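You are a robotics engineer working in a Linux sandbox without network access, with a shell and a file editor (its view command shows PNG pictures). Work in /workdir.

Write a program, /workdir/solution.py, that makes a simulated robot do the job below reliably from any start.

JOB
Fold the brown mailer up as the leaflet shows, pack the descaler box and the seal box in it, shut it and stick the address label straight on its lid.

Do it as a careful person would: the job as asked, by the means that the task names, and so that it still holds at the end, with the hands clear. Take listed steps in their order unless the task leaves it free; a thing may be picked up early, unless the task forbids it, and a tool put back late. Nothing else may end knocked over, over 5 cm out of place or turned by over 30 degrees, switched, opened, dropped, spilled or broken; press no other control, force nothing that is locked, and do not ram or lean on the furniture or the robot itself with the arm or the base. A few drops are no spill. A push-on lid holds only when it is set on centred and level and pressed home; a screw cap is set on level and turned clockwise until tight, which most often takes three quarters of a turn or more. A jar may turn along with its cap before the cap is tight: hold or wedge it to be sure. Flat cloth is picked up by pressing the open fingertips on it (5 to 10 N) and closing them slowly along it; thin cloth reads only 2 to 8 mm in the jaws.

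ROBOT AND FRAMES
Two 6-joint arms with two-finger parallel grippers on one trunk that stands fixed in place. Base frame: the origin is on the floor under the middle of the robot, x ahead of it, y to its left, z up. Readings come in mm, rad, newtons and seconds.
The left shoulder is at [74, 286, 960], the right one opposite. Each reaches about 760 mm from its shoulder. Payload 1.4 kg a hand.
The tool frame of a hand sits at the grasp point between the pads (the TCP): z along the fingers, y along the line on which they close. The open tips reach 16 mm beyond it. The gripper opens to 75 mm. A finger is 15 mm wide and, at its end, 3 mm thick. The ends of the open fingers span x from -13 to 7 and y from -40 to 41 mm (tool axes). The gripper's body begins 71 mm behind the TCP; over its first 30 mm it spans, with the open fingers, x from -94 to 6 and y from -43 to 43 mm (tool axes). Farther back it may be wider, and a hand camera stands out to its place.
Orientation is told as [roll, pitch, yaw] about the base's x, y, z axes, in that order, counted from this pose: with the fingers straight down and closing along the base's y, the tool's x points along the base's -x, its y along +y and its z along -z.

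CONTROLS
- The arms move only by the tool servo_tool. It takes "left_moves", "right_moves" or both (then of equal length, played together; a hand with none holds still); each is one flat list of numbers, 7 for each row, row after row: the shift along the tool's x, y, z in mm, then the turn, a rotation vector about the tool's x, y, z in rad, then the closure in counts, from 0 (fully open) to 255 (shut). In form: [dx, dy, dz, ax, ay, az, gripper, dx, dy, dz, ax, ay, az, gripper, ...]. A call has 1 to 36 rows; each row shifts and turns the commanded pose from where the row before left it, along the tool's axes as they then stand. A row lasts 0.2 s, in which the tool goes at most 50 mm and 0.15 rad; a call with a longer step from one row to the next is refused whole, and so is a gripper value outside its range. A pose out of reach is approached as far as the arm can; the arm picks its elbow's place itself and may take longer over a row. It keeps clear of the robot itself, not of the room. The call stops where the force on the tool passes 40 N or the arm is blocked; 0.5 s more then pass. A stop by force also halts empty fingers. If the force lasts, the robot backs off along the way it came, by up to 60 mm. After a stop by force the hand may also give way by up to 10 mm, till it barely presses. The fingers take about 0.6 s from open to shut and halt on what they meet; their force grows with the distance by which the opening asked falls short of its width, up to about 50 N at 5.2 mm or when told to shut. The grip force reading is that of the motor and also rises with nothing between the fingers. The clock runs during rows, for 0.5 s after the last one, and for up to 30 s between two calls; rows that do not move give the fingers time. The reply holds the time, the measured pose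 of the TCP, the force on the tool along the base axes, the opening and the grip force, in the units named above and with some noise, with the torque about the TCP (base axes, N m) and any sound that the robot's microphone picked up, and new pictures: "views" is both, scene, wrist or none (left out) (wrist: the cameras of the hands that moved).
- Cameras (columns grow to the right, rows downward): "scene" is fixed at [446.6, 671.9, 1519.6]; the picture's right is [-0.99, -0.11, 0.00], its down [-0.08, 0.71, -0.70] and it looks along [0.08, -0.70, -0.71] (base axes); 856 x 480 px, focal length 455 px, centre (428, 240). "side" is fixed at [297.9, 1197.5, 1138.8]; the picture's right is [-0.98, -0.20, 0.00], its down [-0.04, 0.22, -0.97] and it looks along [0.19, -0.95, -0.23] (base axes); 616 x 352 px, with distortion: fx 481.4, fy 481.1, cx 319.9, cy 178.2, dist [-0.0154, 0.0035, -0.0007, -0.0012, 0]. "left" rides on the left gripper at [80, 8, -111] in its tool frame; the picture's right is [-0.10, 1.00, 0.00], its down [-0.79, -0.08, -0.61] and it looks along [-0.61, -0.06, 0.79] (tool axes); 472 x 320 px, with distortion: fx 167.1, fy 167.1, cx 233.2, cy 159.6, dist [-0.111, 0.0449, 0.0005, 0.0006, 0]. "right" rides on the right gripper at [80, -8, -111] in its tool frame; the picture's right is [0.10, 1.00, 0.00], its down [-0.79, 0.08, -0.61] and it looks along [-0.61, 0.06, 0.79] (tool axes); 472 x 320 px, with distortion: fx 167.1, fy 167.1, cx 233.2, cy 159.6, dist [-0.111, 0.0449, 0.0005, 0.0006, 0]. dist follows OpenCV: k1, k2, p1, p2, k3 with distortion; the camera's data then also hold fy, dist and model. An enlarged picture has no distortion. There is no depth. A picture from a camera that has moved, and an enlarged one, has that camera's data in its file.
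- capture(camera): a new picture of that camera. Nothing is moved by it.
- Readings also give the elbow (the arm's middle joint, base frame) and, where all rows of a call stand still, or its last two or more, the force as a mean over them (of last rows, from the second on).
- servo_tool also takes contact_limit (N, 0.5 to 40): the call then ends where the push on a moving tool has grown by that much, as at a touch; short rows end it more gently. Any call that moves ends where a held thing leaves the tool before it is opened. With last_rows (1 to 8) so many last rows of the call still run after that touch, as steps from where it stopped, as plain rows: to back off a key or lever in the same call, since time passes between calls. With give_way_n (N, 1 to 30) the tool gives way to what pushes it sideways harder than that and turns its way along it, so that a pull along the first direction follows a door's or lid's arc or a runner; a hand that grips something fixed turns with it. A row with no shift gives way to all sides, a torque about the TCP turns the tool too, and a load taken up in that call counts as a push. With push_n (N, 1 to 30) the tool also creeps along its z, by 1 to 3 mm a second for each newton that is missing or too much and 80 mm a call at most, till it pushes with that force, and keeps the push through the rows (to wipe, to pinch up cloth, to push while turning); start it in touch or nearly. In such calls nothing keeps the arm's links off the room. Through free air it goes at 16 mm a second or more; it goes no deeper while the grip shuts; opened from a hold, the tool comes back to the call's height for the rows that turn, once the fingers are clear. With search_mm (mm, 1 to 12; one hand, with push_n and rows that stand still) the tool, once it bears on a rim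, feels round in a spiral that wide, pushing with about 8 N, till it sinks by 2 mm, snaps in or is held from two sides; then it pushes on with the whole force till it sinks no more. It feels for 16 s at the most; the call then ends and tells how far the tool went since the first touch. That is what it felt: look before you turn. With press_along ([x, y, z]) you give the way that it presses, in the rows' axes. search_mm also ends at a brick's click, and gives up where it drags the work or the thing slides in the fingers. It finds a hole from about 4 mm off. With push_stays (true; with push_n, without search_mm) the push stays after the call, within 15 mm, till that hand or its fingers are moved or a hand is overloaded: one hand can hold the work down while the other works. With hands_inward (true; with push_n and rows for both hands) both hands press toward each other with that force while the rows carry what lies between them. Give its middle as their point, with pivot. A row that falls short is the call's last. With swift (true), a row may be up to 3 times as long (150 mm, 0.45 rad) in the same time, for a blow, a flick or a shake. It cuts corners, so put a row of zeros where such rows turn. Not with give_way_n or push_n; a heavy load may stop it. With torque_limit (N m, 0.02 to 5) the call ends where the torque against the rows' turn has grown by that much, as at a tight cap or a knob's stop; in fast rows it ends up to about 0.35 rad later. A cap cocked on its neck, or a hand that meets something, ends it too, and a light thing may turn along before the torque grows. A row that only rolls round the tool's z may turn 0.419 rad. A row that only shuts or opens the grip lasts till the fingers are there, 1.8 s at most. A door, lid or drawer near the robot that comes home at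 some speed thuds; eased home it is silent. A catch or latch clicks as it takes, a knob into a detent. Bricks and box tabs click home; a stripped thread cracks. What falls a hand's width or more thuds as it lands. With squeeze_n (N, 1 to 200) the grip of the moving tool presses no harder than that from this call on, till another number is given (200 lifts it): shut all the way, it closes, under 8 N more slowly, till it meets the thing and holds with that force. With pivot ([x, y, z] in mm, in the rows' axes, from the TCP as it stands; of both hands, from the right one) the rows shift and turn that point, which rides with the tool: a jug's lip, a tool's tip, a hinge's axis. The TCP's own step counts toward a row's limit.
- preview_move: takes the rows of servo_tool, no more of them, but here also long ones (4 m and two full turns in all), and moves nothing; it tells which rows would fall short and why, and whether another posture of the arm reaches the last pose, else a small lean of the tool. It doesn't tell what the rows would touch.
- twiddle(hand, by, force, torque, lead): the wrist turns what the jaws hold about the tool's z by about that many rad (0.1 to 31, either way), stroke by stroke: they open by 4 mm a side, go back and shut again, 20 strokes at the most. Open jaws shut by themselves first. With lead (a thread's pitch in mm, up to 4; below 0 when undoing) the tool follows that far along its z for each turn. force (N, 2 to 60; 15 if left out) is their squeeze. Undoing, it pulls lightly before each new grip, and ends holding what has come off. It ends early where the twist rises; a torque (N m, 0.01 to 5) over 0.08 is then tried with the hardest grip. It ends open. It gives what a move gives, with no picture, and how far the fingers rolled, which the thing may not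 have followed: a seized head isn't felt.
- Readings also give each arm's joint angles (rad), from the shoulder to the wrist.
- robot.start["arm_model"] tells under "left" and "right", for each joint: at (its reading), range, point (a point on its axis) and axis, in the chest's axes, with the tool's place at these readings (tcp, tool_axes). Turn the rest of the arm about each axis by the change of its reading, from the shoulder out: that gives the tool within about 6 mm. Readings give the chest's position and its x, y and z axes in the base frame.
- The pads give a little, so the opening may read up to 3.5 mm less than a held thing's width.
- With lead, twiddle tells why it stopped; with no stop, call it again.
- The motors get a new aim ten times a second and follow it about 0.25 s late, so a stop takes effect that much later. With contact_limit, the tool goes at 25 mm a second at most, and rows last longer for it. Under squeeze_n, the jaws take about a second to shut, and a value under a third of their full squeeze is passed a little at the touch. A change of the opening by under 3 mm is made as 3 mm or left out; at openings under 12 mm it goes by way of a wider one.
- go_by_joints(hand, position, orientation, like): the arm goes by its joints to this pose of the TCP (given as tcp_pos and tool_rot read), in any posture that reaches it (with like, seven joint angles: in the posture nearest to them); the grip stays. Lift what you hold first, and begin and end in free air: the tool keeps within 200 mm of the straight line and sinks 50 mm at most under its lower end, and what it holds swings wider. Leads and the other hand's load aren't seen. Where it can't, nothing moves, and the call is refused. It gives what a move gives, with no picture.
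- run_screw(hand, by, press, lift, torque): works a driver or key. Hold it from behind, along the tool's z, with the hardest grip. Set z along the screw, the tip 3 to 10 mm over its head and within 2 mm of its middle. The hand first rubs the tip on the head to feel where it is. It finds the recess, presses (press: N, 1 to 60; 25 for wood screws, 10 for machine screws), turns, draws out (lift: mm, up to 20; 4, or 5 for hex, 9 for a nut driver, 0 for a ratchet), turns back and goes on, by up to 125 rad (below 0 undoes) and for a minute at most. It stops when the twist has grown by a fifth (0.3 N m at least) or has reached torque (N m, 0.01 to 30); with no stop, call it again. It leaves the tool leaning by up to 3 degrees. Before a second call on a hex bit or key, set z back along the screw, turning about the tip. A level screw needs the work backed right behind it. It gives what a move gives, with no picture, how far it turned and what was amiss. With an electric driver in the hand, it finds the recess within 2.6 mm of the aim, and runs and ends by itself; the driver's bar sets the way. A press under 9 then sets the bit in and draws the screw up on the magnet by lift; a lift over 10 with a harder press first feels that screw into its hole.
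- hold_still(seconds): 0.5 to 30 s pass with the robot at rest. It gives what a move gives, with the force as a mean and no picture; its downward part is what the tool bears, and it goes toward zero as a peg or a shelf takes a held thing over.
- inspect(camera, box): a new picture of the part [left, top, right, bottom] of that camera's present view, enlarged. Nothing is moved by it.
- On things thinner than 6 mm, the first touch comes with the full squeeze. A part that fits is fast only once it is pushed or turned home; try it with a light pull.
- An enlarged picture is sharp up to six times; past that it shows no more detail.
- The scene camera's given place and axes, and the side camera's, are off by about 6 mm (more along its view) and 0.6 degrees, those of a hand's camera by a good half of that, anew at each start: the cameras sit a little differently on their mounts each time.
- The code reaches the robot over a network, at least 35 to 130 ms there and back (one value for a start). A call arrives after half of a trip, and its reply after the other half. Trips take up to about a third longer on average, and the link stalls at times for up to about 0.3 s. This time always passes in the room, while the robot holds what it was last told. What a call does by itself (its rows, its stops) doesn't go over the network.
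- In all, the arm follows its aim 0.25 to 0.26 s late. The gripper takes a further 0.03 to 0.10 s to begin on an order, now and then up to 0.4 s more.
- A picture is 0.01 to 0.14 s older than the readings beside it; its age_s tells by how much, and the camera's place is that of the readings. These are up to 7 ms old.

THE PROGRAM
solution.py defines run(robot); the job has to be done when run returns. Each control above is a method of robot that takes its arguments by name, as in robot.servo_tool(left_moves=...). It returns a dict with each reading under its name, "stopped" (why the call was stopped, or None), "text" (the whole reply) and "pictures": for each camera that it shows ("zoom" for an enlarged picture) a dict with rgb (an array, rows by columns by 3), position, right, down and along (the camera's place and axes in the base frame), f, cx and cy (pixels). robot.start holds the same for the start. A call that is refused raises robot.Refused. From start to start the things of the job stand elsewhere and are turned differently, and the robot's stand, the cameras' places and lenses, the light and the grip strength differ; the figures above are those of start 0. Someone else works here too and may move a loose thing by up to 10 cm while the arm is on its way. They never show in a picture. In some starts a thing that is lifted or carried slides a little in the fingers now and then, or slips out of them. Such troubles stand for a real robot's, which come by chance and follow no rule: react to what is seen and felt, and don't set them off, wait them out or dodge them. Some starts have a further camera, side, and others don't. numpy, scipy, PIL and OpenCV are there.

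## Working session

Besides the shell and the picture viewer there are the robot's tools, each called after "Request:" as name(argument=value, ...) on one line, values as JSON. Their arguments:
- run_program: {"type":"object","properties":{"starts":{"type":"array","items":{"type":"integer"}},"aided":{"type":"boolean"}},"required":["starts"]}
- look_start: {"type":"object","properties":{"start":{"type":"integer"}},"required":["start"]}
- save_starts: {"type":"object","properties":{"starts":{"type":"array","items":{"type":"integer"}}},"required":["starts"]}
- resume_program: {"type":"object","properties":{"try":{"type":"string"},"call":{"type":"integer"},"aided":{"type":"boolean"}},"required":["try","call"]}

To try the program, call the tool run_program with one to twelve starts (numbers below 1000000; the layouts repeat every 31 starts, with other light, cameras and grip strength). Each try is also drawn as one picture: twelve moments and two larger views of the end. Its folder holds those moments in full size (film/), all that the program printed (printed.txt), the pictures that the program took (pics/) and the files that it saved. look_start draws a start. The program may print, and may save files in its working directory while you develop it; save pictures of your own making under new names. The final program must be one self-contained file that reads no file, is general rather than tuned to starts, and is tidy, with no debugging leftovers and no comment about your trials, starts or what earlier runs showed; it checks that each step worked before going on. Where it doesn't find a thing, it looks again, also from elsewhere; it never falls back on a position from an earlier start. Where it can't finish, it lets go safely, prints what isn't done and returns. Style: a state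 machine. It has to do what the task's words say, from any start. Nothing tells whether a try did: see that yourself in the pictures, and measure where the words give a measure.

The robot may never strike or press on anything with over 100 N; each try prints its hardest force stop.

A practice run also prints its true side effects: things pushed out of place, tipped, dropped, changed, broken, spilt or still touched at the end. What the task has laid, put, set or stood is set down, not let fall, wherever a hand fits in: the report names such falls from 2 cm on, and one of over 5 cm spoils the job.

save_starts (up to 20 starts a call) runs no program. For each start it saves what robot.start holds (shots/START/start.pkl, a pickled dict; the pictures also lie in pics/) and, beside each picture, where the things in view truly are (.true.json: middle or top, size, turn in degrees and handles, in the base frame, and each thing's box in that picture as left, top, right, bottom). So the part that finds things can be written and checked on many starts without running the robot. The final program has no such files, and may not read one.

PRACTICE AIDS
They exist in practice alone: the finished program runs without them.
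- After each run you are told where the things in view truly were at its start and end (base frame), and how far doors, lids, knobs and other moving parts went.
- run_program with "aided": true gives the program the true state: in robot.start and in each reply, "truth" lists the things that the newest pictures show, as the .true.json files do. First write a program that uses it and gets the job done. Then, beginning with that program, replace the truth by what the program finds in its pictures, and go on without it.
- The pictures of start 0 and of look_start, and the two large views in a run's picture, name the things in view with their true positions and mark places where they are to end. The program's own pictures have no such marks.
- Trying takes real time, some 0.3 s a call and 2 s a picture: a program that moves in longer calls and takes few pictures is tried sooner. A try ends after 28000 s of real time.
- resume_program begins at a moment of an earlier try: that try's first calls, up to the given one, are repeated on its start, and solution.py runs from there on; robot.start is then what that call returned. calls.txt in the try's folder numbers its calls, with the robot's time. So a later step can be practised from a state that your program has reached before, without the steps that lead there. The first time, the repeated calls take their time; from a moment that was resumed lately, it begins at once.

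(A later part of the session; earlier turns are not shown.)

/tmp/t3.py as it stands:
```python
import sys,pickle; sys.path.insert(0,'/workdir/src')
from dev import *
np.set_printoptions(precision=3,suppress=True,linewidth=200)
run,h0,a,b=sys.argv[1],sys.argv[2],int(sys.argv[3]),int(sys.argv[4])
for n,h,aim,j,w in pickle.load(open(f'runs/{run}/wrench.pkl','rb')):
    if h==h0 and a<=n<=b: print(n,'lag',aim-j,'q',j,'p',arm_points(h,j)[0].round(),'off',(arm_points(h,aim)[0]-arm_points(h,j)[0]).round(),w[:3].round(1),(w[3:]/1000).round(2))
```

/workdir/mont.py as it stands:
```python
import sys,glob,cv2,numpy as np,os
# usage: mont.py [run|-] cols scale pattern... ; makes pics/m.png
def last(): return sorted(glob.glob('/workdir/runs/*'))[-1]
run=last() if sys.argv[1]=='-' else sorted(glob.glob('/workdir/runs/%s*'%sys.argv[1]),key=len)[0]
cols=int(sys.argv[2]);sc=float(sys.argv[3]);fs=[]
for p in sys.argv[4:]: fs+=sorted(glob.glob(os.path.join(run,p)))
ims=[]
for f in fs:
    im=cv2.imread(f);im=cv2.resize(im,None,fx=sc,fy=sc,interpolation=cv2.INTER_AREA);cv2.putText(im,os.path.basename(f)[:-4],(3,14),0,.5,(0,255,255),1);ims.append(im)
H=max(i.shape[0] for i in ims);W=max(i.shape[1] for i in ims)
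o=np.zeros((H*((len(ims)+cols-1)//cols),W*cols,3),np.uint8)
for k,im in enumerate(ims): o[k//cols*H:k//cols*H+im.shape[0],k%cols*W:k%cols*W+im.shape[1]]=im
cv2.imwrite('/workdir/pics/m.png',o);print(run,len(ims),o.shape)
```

Request:
run_program(starts=[62,63,65,67,68,70], aided=true)

```text
start 62: the program ran to its end; ended at 1323 s after 863 calls; force stops 0; side effects: none; picture: runs/110_start62/film.png
truly, at the start (base frame, mm): brown mailer middle [424.0, 115.0, 741.0], turned -84.0 degrees; descaler box middle [561.0, -416.0, 762.0], turned -17.0 degrees; brown mailer inside top [428.0, 115.0, 743.0], turned -84.0 degrees; seal box middle [586.0, -335.0, 761.0], turned -17.0 degrees; address label middle [616.0, -241.0, 827.0], turned -17.0 degrees; brown mailer right front ear middle [345.0, -16.0, 741.0], turned to -0.0 degrees (shut 90.0, open 0.0); brown mailer front wall middle [332.0, 106.0, 741.0], turned to 0.0 degrees (shut 90.0, open 0.0); brown mailer right outer wall middle [437.0, -15.0, 741.0], turned to 0.0 degrees (shut 90.0, open 0.0); brown mailer right wall top middle [440.0, -49.0, 741.0], turned to 0.0 degrees (shut 90.0, open 0.0); brown mailer left front ear middle [321.0, 228.0, 741.0], turned to -0.0 degrees (shut 90.0, open 0.0); brown mailer right inner wall middle [443.0, -84.0, 741.0], turned to 0.0 degrees (shut 90.0, open 0.0); brown mailer left outer wall middle [412.0, 244.0, 741.0], turned to 0.0 degrees (shut 90.0, open 0.0); brown mailer right back ear middle [527.0, 2.0, 741.0], turned to 0.0 degrees (shut 90.0, open 0.0); brown mailer back wall middle [517.0, 124.0, 741.0], turned to -0.0 degrees (shut 90.0, open 0.0); brown mailer left wall top middle [408.0, 279.0, 741.0], turned to 0.0 degrees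 (shut 90.0, open 0.0); brown mailer left inner wall middle [405.0, 313.0, 741.0], turned to 0.0 degrees (shut 90.0, open 0.0)
truly, at the end (base frame, mm): brown mailer middle [360.0, 201.0, 741.0], turned -85.0 degrees; descaler box middle [354.0, 228.0, 753.0], turned 6.0 degrees; brown mailer inside top [364.0, 201.0, 743.0], turned -85.0 degrees; seal box middle [360.0, 164.0, 752.0], turned 6.0 degrees; address label middle [364.0, 188.0, 804.0], turned 96.0 degrees
truly, parts that move: brown mailer right front ear turns from 90 (shut) to 0 (open) degrees: -0 at the start, -4.2 to 147.4 on the way, 89.5 at the end; brown mailer front wall turns from 90 (shut) to 0 (open) degrees: 0 at the start, 0 to 137.1 on the way, 89.3 at the end; brown mailer right outer wall turns from 90 (shut) to 0 (open) degrees: 0 at the start, 0 to 90.4 on the way, 89.6 at the end; brown mailer right wall top turns from 90 (shut) to 0 (open) degrees: 0 at the start, 0 to 99.3 on the way, 84.8 at the end; brown mailer left front ear turns from 90 (shut) to 0 (open) degrees: -0 at the start, -4.2 to 150.1 on the way, 89.5 at the end; brown mailer right inner wall turns from 90 (shut) to 0 (open) degrees: 0 at the start, 0 to 109.2 on the way, 94.6 at the end; brown mailer left outer wall turns from 90 (shut) to 0 (open) degrees: 0 at the start, -1.1 to 90.4 on the way, 89.6 at the end; brown mailer right back ear turns from 90 (shut) to 0 (open) degrees: 0 at the start, -78.8 to 148.3 on the way, 89.6 at the end
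reached
checking

start 63: the program ran to its end; ended at 1244 s after 817 calls; force stops 0; side effects: none; picture: runs/110_start63/film.png
truly, at the start (base frame, mm): brown mailer middle [410.0, 230.0, 741.0], turned -63.0 degrees; descaler box middle [424.0, -114.0, 762.0], turned -139.0 degrees; brown mailer inside top [414.0, 232.0, 743.0], turned -63.0 degrees; seal box middle [479.0, -179.0, 761.0], turned -139.0 degrees; address label middle [543.0, -253.0, 827.0], turned -139.0 degrees; brown mailer front wall middle [327.0, 189.0, 741.0], turned to 0.0 degrees (shut 90.0, open 0.0); brown mailer right front ear middle [383.0, 80.0, 741.0], turned to -0.0 degrees (shut 90.0, open 0.0); brown mailer left front ear middle [273.0, 299.0, 741.0], turned to -0.0 degrees (shut 90.0, open 0.0); brown mailer right outer wall middle [468.0, 114.0, 741.0], turned to 0.0 degrees (shut 90.0, open 0.0); brown mailer right wall top middle [484.0, 83.0, 741.0], turned to 0.0 degrees (shut 90.0, open 0.0); service pack board middle [499.0, -201.0, 746.0], turned -139.0 degrees; brown mailer right inner wall middle [499.0, 52.0, 741.0], turned to 0.0 degrees (shut 90.0, open 0.0); brown mailer left outer wall middle [352.0, 347.0, 741.0], turned to 0.0 degrees (shut 90.0, open 0.0); brown mailer back wall middle [493.0, 272.0, 741.0], turned to -0.0 degrees (shut 90.0, open 0.0); brown mailer left wall top middle [336.0, 378.0, 741.0], turned to 0.0 degrees (shut 90.0, open 0.0); brown mailer right back ear middle [547.0, 162.0, 741.0], turned to 0.0 degrees (shut 90.0, open 0.0)
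truly, at the end (base frame, mm): brown mailer middle [370.0, 195.0, 741.0], turned -86.0 degrees; descaler box middle [363.0, 225.0, 753.0], turned -175.0 degrees; brown mailer inside top [374.0, 195.0, 743.0], turned -86.0 degrees; seal box middle [369.0, 161.0, 752.0], turned -175.0 degrees; address label middle [375.0, 184.0, 804.0], turned -86.0 degrees; brown mailer left wall top middle [363.0, 290.0, 805.0], turned to 81.2 degrees (shut 90.0, open 0.0); brown mailer left front ear middle [328.0, 287.0, 772.0], turned to 89.5 degrees (shut 90.0, open 0.0); brown mailer left outer wall middle [362.0, 293.0, 773.0], turned to 89.6 degrees (shut 90.0, open 0.0); brown mailer left inner wall middle [363.0, 286.0, 775.0], turned to 98.1 degrees (shut 90.0, open 0.0); brown mailer left lid wing middle [363.0, 281.0, 779.0], turned to 92.1 degrees (shut 90.0, open 0.0); brown mailer left back ear middle [396.0, 292.0, 771.0], turned to 89.6 degrees (shut 90.0, open 0.0); brown mailer lid middle [370.0, 195.0, 802.0], turned to 91.0 degrees (shut 90.0, open 0.0); brown mailer front wall middle [308.0, 190.0, 773.0], turned to 89.2 degrees (shut 90.0, open 0.0); brown mailer tuck flap middle [311.0, 190.0, 772.0], turned to 88.6 degrees (shut 90.0, open 0.0); brown mailer back wall middle [431.0, 199.0, 773.0], turned to 91.2 degrees (shut 90.0, open 0.0); label feeder middle [568.0, -282.0, 789.0], turned -139.0 degrees
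truly, parts that move: brown mailer front wall turns from 90 (shut) to 0 (open) degrees: 0 at the start, 0 to 137 on the way, 89.2 at the end; brown mailer right front ear turns from 90 (shut) to 0 (open) degrees: -0 at the start, -4.2 to 155.6 on the way, 89.5 at the end; brown mailer left front ear turns from 90 (shut) to 0 (open) degrees: -0 at the start, -4.2 to 148.8 on the way, 89.5 at the end; brown mailer right outer wall turns from 90 (shut) to 0 (open) degrees: 0 at the start, 0 to 90.4 on the way, 89.6 at the end; brown mailer right wall top turns from 90 (shut) to 0 (open) degrees: 0 at the start, -0.1 to 99.5 on the way, 84.8 at the end; brown mailer right inner wall turns from 90 (shut) to 0 (open) degrees: 0 at the start, -1.6 to 109.9 on the way, 94.5 at the end; brown mailer left outer wall turns from 90 (shut) to 0 (open) degrees: 0 at the start, 0 to 90.4 on the way, 89.6 at the end; brown mailer back wall turns from 90 (shut) to 0 (open) degrees: -0 at the start, -0 to 159.3 on the way, 91.2 at the end
reached
checking

start 65: the program ran to its end; ended at 1505 s after 925 calls; force stops 0; side effects: none; picture: runs/110_start65/film.png
truly, at the start (base frame, mm): brown mailer middle [359.0, 215.0, 741.0], turned -51.0 degrees; descaler box middle [651.0, -135.0, 762.0], turned 106.0 degrees; brown mailer inside top [362.0, 217.0, 743.0], turned -51.0 degrees; seal box middle [570.0, -159.0, 761.0], turned 106.0 degrees; address label middle [476.0, -186.0, 827.0], turned 106.0 degrees; brown mailer front wall middle [286.0, 156.0, 741.0], turned to 0.0 degrees (shut 90.0, open 0.0); brown mailer right front ear middle [364.0, 62.0, 741.0], turned to -0.0 degrees (shut 90.0, open 0.0); brown mailer right outer wall middle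 [440.0, 113.0, 741.0], turned to 0.0 degrees (shut 90.0, open 0.0); brown mailer right wall top middle [462.0, 86.0, 741.0], turned to 0.0 degrees (shut 90.0, open 0.0); brown mailer left front ear middle [210.0, 252.0, 741.0], turned to -0.0 degrees (shut 90.0, open 0.0); brown mailer back wall middle [431.0, 273.0, 741.0], turned to -0.0 degrees (shut 90.0, open 0.0); brown mailer right inner wall middle [484.0, 60.0, 741.0], turned to 0.0 degrees (shut 90.0, open 0.0); brown mailer left outer wall middle [277.0, 316.0, 741.0], turned to 0.0 degrees (shut 90.0, open 0.0); brown mailer right back ear middle [507.0, 177.0, 741.0], turned to 0.0 degrees (shut 90.0, open 0.0); brown mailer left wall top middle [255.0, 343.0, 741.0], turned to 0.0 degrees (shut 90.0, open 0.0); brown mailer left back ear middle [353.0, 367.0, 741.0], turned to 0.0 degrees (shut 90.0, open 0.0)
truly, at the end (base frame, mm): brown mailer middle [383.0, 203.0, 741.0], turned -86.0 degrees; descaler box middle [379.0, 239.0, 753.0], turned -173.0 degrees; brown mailer inside top [387.0, 203.0, 743.0], turned -86.0 degrees; seal box middle [371.0, 170.0, 752.0], turned -180.0 degrees; address label middle [381.0, 195.0, 804.0], turned 95.0 degrees; label feeder middle [439.0, -196.0, 789.0], turned 106.0 degrees; brown mailer left front ear middle [343.0, 296.0, 772.0], turned to 89.5 degrees (shut 90.0, open 0.0); brown mailer left wall top middle [377.0, 298.0, 805.0], turned to 85.4 degrees (shut 90.0, open 0.0)
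truly, parts that move: brown mailer front wall turns from 90 (shut) to 0 (open) degrees: 0 at the start, 0 to 136.1 on the way, 89.3 at the end; brown mailer right front ear turns from 90 (shut) to 0 (open) degrees: -0 at the start, -2.4 to 151 on the way, 89.5 at the end; brown mailer right outer wall turns from 90 (shut) to 0 (open) degrees: 0 at the start, 0 to 90.4 on the way, 89.6 at the end; brown mailer right wall top turns from 90 (shut) to 0 (open) degrees: 0 at the start, 0 to 99 on the way, 84.4 at the end; brown mailer left front ear turns from 90 (shut) to 0 (open) degrees: -0 at the start, -2.4 to 151 on the way, 89.5 at the end; brown mailer back wall turns from 90 (shut) to 0 (open) degrees: -0 at the start, -0 to 161.2 on the way, 91.1 at the end; brown mailer right inner wall turns from 90 (shut) to 0 (open) degrees: 0 at the start, 0 to 110.2 on the way, 94.9 at the end; brown mailer left outer wall turns from 90 (shut) to 0 (open) degrees: 0 at the start, -0.5 to 90.4 on the way, 89.6 at the end
reached
checking
#213 raising_front: the front wall was not lifted

start 67: the program ran to its end; ended at 1732 s after 999 calls; force stops 0; side effects: none; picture: runs/110_start67/film.png
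truly, at the start (base frame, mm): brown mailer middle [404.0, 169.0, 741.0], turned -79.0 degrees; descaler box middle [674.0, -91.0, 762.0], turned 107.0 degrees; brown mailer inside top [408.0, 170.0, 743.0], turned -79.0 degrees; seal box middle [593.0, -115.0, 761.0], turned 107.0 degrees; address label middle [499.0, -144.0, 827.0], turned 107.0 degrees; brown mailer front wall middle [313.0, 152.0, 741.0], turned to 0.0 degrees (shut 90.0, open 0.0); brown mailer left front ear middle [292.0, 272.0, 741.0], turned to -0.0 degrees (shut 90.0, open 0.0); brown mailer left outer wall middle [380.0, 297.0, 741.0], turned to 0.0 degrees (shut 90.0, open 0.0); brown mailer left wall top middle [374.0, 331.0, 741.0], turned to 0.0 degrees (shut 90.0, open 0.0); brown mailer back wall middle [496.0, 186.0, 741.0], turned to -0.0 degrees (shut 90.0, open 0.0); brown mailer right front ear middle [337.0, 32.0, 741.0], turned to -0.0 degrees (shut 90.0, open 0.0); brown mailer left back ear middle [472.0, 306.0, 741.0], turned to 0.0 degrees (shut 90.0, open 0.0); brown mailer left inner wall middle [368.0, 365.0, 741.0], turned to 0.0 degrees (shut 90.0, open 0.0); brown mailer right outer wall middle [428.0, 41.0, 741.0], turned to 0.0 degrees (shut 90.0, open 0.0); brown mailer right wall top middle [435.0, 7.0, 741.0], turned to 0.0 degrees (shut 90.0, open 0.0); brown mailer right back ear middle [517.0, 65.0, 741.0], turned to 0.0 degrees (shut 90.0, open 0.0)
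truly, at the end (base frame, mm): brown mailer middle [374.0, 198.0, 741.0], turned -86.0 degrees; descaler box middle [366.0, 231.0, 753.0], turned 5.0 degrees; brown mailer inside top [378.0, 198.0, 743.0], turned -86.0 degrees; seal box middle [374.0, 166.0, 752.0], turned 5.0 degrees; address label middle [369.0, 188.0, 804.0], turned 96.0 degrees; brown mailer left wall top middle [367.0, 293.0, 805.0], turned to 86.7 degrees (shut 90.0, open 0.0); brown mailer left front ear middle [333.0, 290.0, 772.0], turned to 89.5 degrees (shut 90.0, open 0.0); brown mailer left outer wall middle [367.0, 296.0, 773.0], turned to 89.6 degrees (shut 90.0, open 0.0); brown mailer left lid wing middle [368.0, 285.0, 779.0], turned to 90.2 degrees (shut 90.0, open 0.0); brown mailer left inner wall middle [367.0, 289.0, 774.0], turned to 92.6 degrees (shut 90.0, open 0.0); brown mailer left back ear middle [400.0, 296.0, 771.0], turned to 89.6 degrees (shut 90.0, open 0.0); brown mailer lid middle [375.0, 198.0, 802.0], turned to 91.2 degrees (shut 90.0, open 0.0); brown mailer front wall middle [313.0, 193.0, 773.0], turned to 89.3 degrees (shut 90.0, open 0.0); brown mailer tuck flap middle [316.0, 194.0, 772.0], turned to 88.4 degrees (shut 90.0, open 0.0); brown mailer back wall middle [435.0, 203.0, 773.0], turned to 91.1 degrees (shut 90.0, open 0.0)
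truly, parts that move: brown mailer front wall turns from 90 (shut) to 0 (open) degrees: 0 at the start, 0 to 136.6 on the way, 89.3 at the end; brown mailer left front ear turns from 90 (shut) to 0 (open) degrees: -0 at the start, -3.6 to 150 on the way, 89.5 at the end; brown mailer left outer wall turns from 90 (shut) to 0 (open) degrees: 0 at the start, -2.9 to 90.4 on the way, 89.6 at the end; brown mailer left wall top turns from 90 (shut) to 0 (open) degrees: 0 at the start, 0 to 99.4 on the way, 86.7 at the end; brown mailer back wall turns from 90 (shut) to 0 (open) degrees: -0 at the start, -0 to 161.6 on the way, 91.1 at the end; brown mailer right front ear turns from 90 (shut) to 0 (open) degrees: -0 at the start, -3.6 to 155.7 on the way, 89.5 at the end; brown mailer left back ear turns from 90 (shut) to 0 (open) degrees: 0 at the start, -72.6 to 152.8 on the way, 89.6 at the end; brown mailer left inner wall turns from 90 (shut) to 0 (open) degrees: 0 at the start, 0 to 108.3 on the way, 92.6 at the end
reached
checking

start 68: the program ran to its end; ended at 1298 s after 868 calls; force stops 0; side effects: none; picture: runs/110_start68/film.png
truly, at the start (base frame, mm): brown mailer middle [439.0, 63.0, 741.0], turned -96.0 degrees; descaler box middle [457.0, -231.0, 762.0], turned -167.0 degrees; brown mailer inside top [443.0, 62.0, 743.0], turned -96.0 degrees; seal box middle [475.0, -314.0, 761.0], turned -167.0 degrees; address label middle [497.0, -409.0, 827.0], turned -167.0 degrees; brown mailer right front ear middle [336.0, -50.0, 741.0], turned to -0.0 degrees (shut 90.0, open 0.0); brown mailer front wall middle [347.0, 72.0, 741.0], turned to 0.0 degrees (shut 90.0, open 0.0); brown mailer right outer wall middle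 [427.0, -67.0, 741.0], turned to 0.0 degrees (shut 90.0, open 0.0); brown mailer right wall top middle [423.0, -101.0, 741.0], turned to 0.0 degrees (shut 90.0, open 0.0); brown mailer left front ear middle [360.0, 194.0, 741.0], turned to -0.0 degrees (shut 90.0, open 0.0); brown mailer right inner wall middle [420.0, -135.0, 741.0], turned to 0.0 degrees (shut 90.0, open 0.0); brown mailer left outer wall middle [452.0, 192.0, 741.0], turned to 0.0 degrees (shut 90.0, open 0.0); brown mailer right back ear middle [519.0, -68.0, 741.0], turned to 0.0 degrees (shut 90.0, open 0.0); brown mailer back wall middle [532.0, 54.0, 741.0], turned to -0.0 degrees (shut 90.0, open 0.0); brown mailer left wall top middle [455.0, 227.0, 741.0], turned to 0.0 degrees (shut 90.0, open 0.0); label feeder middle [505.0, -446.0, 789.0], turned -167.0 degrees
truly, at the end (base frame, mm): brown mailer middle [354.0, 202.0, 741.0], turned -88.0 degrees; descaler box middle [346.0, 233.0, 753.0], turned -176.0 degrees; brown mailer inside top [358.0, 202.0, 743.0], turned -88.0 degrees; seal box middle [350.0, 169.0, 752.0], turned -177.0 degrees; address label middle [359.0, 190.0, 804.0], turned -88.0 degrees; label feeder middle [505.0, -446.0, 789.0], turned -167.0 degrees; brown mailer left wall top middle [350.0, 297.0, 805.0], turned to 87.1 degrees (shut 90.0, open 0.0); service pack board middle [482.0, -343.0, 746.0], turned -167.0 degrees; brown mailer left front ear middle [316.0, 296.0, 772.0], turned to 89.5 degrees (shut 90.0, open 0.0); brown mailer left outer wall middle [350.0, 301.0, 773.0], turned to 89.6 degrees (shut 90.0, open 0.0); brown mailer left inner wall middle [350.0, 294.0, 774.0], turned to 92.2 degrees (shut 90.0, open 0.0); brown mailer left lid wing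 middle [351.0, 289.0, 779.0], turned to 91.5 degrees (shut 90.0, open 0.0); brown mailer left back ear middle [384.0, 299.0, 771.0], turned to 89.6 degrees (shut 90.0, open 0.0); brown mailer front wall middle [292.0, 200.0, 773.0], turned to 89.3 degrees (shut 90.0, open 0.0); brown mailer tuck flap middle [295.0, 200.0, 772.0], turned to 88.5 degrees (shut 90.0, open 0.0)
truly, parts that move: brown mailer right front ear turns from 90 (shut) to 0 (open) degrees: -0 at the start, -3.8 to 152.6 on the way, 89.6 at the end; brown mailer front wall turns from 90 (shut) to 0 (open) degrees: 0 at the start, 0 to 136.7 on the way, 89.3 at the end; brown mailer right outer wall turns from 90 (shut) to 0 (open) degrees: 0 at the start, 0 to 90.4 on the way, 89.7 at the end; brown mailer right wall top turns from 90 (shut) to 0 (open) degrees: 0 at the start, 0 to 82.3 on the way, 79.1 at the end; brown mailer left front ear turns from 90 (shut) to 0 (open) degrees: -0 at the start, -3.8 to 150.6 on the way, 89.5 at the end; brown mailer right inner wall turns from 90 (shut) to 0 (open) degrees: 0 at the start, 0 to 112.1 on the way, 100.1 at the end; brown mailer left outer wall turns from 90 (shut) to 0 (open) degrees: 0 at the start, 0 to 90.4 on the way, 89.6 at the end; brown mailer right back ear turns from 90 (shut) to 0 (open) degrees: 0 at the start, -78.8 to 148.8 on the way, 89.6 at the end
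reached
checking

start 70: the program ran to its end; ended at 467 s after 304 calls; force stops 0; side effects: none; picture: runs/110_start70/film.png
truly, at the start (base frame, mm): brown mailer middle [446.0, 314.0, 741.0], turned -100.0 degrees; descaler box middle [635.0, -55.0, 762.0], turned 163.0 degrees; brown mailer inside top [450.0, 313.0, 743.0], turned -100.0 degrees; seal box middle [611.0, -137.0, 761.0], turned 163.0 degrees; address label middle [583.0, -231.0, 827.0], turned 163.0 degrees; brown mailer right front ear middle [334.0, 210.0, 741.0], turned to -0.0 degrees (shut 90.0, open 0.0); brown mailer right inner wall middle [411.0, 118.0, 741.0], turned to 0.0 degrees (shut 90.0, open 0.0); brown mailer right wall top middle [417.0, 152.0, 741.0], turned to 0.0 degrees (shut 90.0, open 0.0); brown mailer right outer wall middle [423.0, 186.0, 741.0], turned to 0.0 degrees (shut 90.0, open 0.0); brown mailer front wall middle [355.0, 330.0, 741.0], turned to 0.0 degrees (shut 90.0, open 0.0); brown mailer right back ear middle [514.0, 177.0, 741.0], turned to 0.0 degrees (shut 90.0, open 0.0); brown mailer back wall middle [538.0, 297.0, 741.0], turned to -0.0 degrees (shut 90.0, open 0.0); brown mailer left front ear middle [378.0, 451.0, 741.0], turned to -0.0 degrees (shut 90.0, open 0.0); brown mailer right lid wing middle [609.0, 172.0, 741.0], turned to 0.0 degrees (shut 90.0, open 0.0); label feeder middle [572.0, -267.0, 789.0], turned 163.0 degrees; brown mailer left outer wall middle [469.0, 442.0, 741.0], turned to 0.0 degrees (shut 90.0, open 0.0)
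truly, at the end (base frame, mm): brown mailer middle [410.0, 294.0, 741.0], turned 8.0 degrees; descaler box middle [635.0, -55.0, 762.0], turned 163.0 degrees; brown mailer inside top [409.0, 298.0, 743.0], turned 8.0 degrees; seal box middle [611.0, -137.0, 761.0], turned 163.0 degrees; address label middle [583.0, -231.0, 827.0], turned 163.0 degrees; brown mailer left front ear middle [300.0, 187.0, 743.0], turned to 1.3 degrees (shut 90.0, open 0.0); brown mailer left outer wall middle [281.0, 276.0, 742.0], turned to 0.8 degrees (shut 90.0, open 0.0); brown mailer front wall middle [422.0, 202.0, 742.0], turned to 1.1 degrees (shut 90.0, open 0.0); brown mailer left wall top middle [246.0, 272.0, 742.0], turned to 0.1 degrees (shut 90.0, open 0.0); brown mailer left inner wall middle [212.0, 267.0, 743.0], turned to 0.0 degrees (shut 90.0, open 0.0); brown mailer left back ear middle [284.0, 355.0, 772.0], turned to -38.1 degrees (shut 90.0, open 0.0); brown mailer left lid wing middle [291.0, 343.0, 865.0], turned to -0.0 degrees (shut 90.0, open 0.0); brown mailer back wall middle [401.0, 354.0, 773.0], turned to 91.4 degrees (shut 90.0, open 0.0); brown mailer lid middle [401.0, 358.0, 864.0], turned to -5.9 degrees (shut 90.0, open 0.0); brown mailer right front ear middle [543.0, 219.0, 742.0], turned to 0.2 degrees (shut 90.0, open 0.0); brown mailer right outer wall middle [538.0, 311.0, 742.0], turned to 0.1 degrees (shut 90.0, open 0.0)
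truly, parts that move: brown mailer right front ear turns from 90 (shut) to 0 (open) degrees: -0 at the start, -0 to 0.2 on the way, 0.2 at the end; brown mailer right inner wall turns from 90 (shut) to 0 (open) degrees: 0 at the start, 0 to 0 on the way, 0 at the end; brown mailer right wall top turns from 90 (shut) to 0 (open) degrees: 0 at the start, 0 to 0 on the way, -0 at the end; brown mailer right outer wall turns from 90 (shut) to 0 (open) degrees: 0 at the start, 0 to 0.1 on the way, 0.1 at the end; brown mailer front wall turns from 90 (shut) to 0 (open) degrees: 0 at the start, 0 to 13.8 on the way, 1.1 at the end; brown mailer right back ear turns from 90 (shut) to 0 (open) degrees: 0 at the start, -77.1 to 0.1 on the way, -38.1 at the end; brown mailer back wall turns from 90 (shut) to 0 (open) degrees: -0 at the start, -0 to 162.4 on the way, 91.4 at the end; brown mailer left front ear turns from 90 (shut) to 0 (open) degrees: -0 at the start, -0 to 1.4 on the way, 1.3 at the end
reached
folding_right_ears
#138 placing: a move was cut short: row 1 (row 1: the arm would meet the robot's body; short by 6.0 mm a
#191 raising_back: the lid was not lifted off the table
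#303 folding_right_ears: the left hand closed on nothing
```

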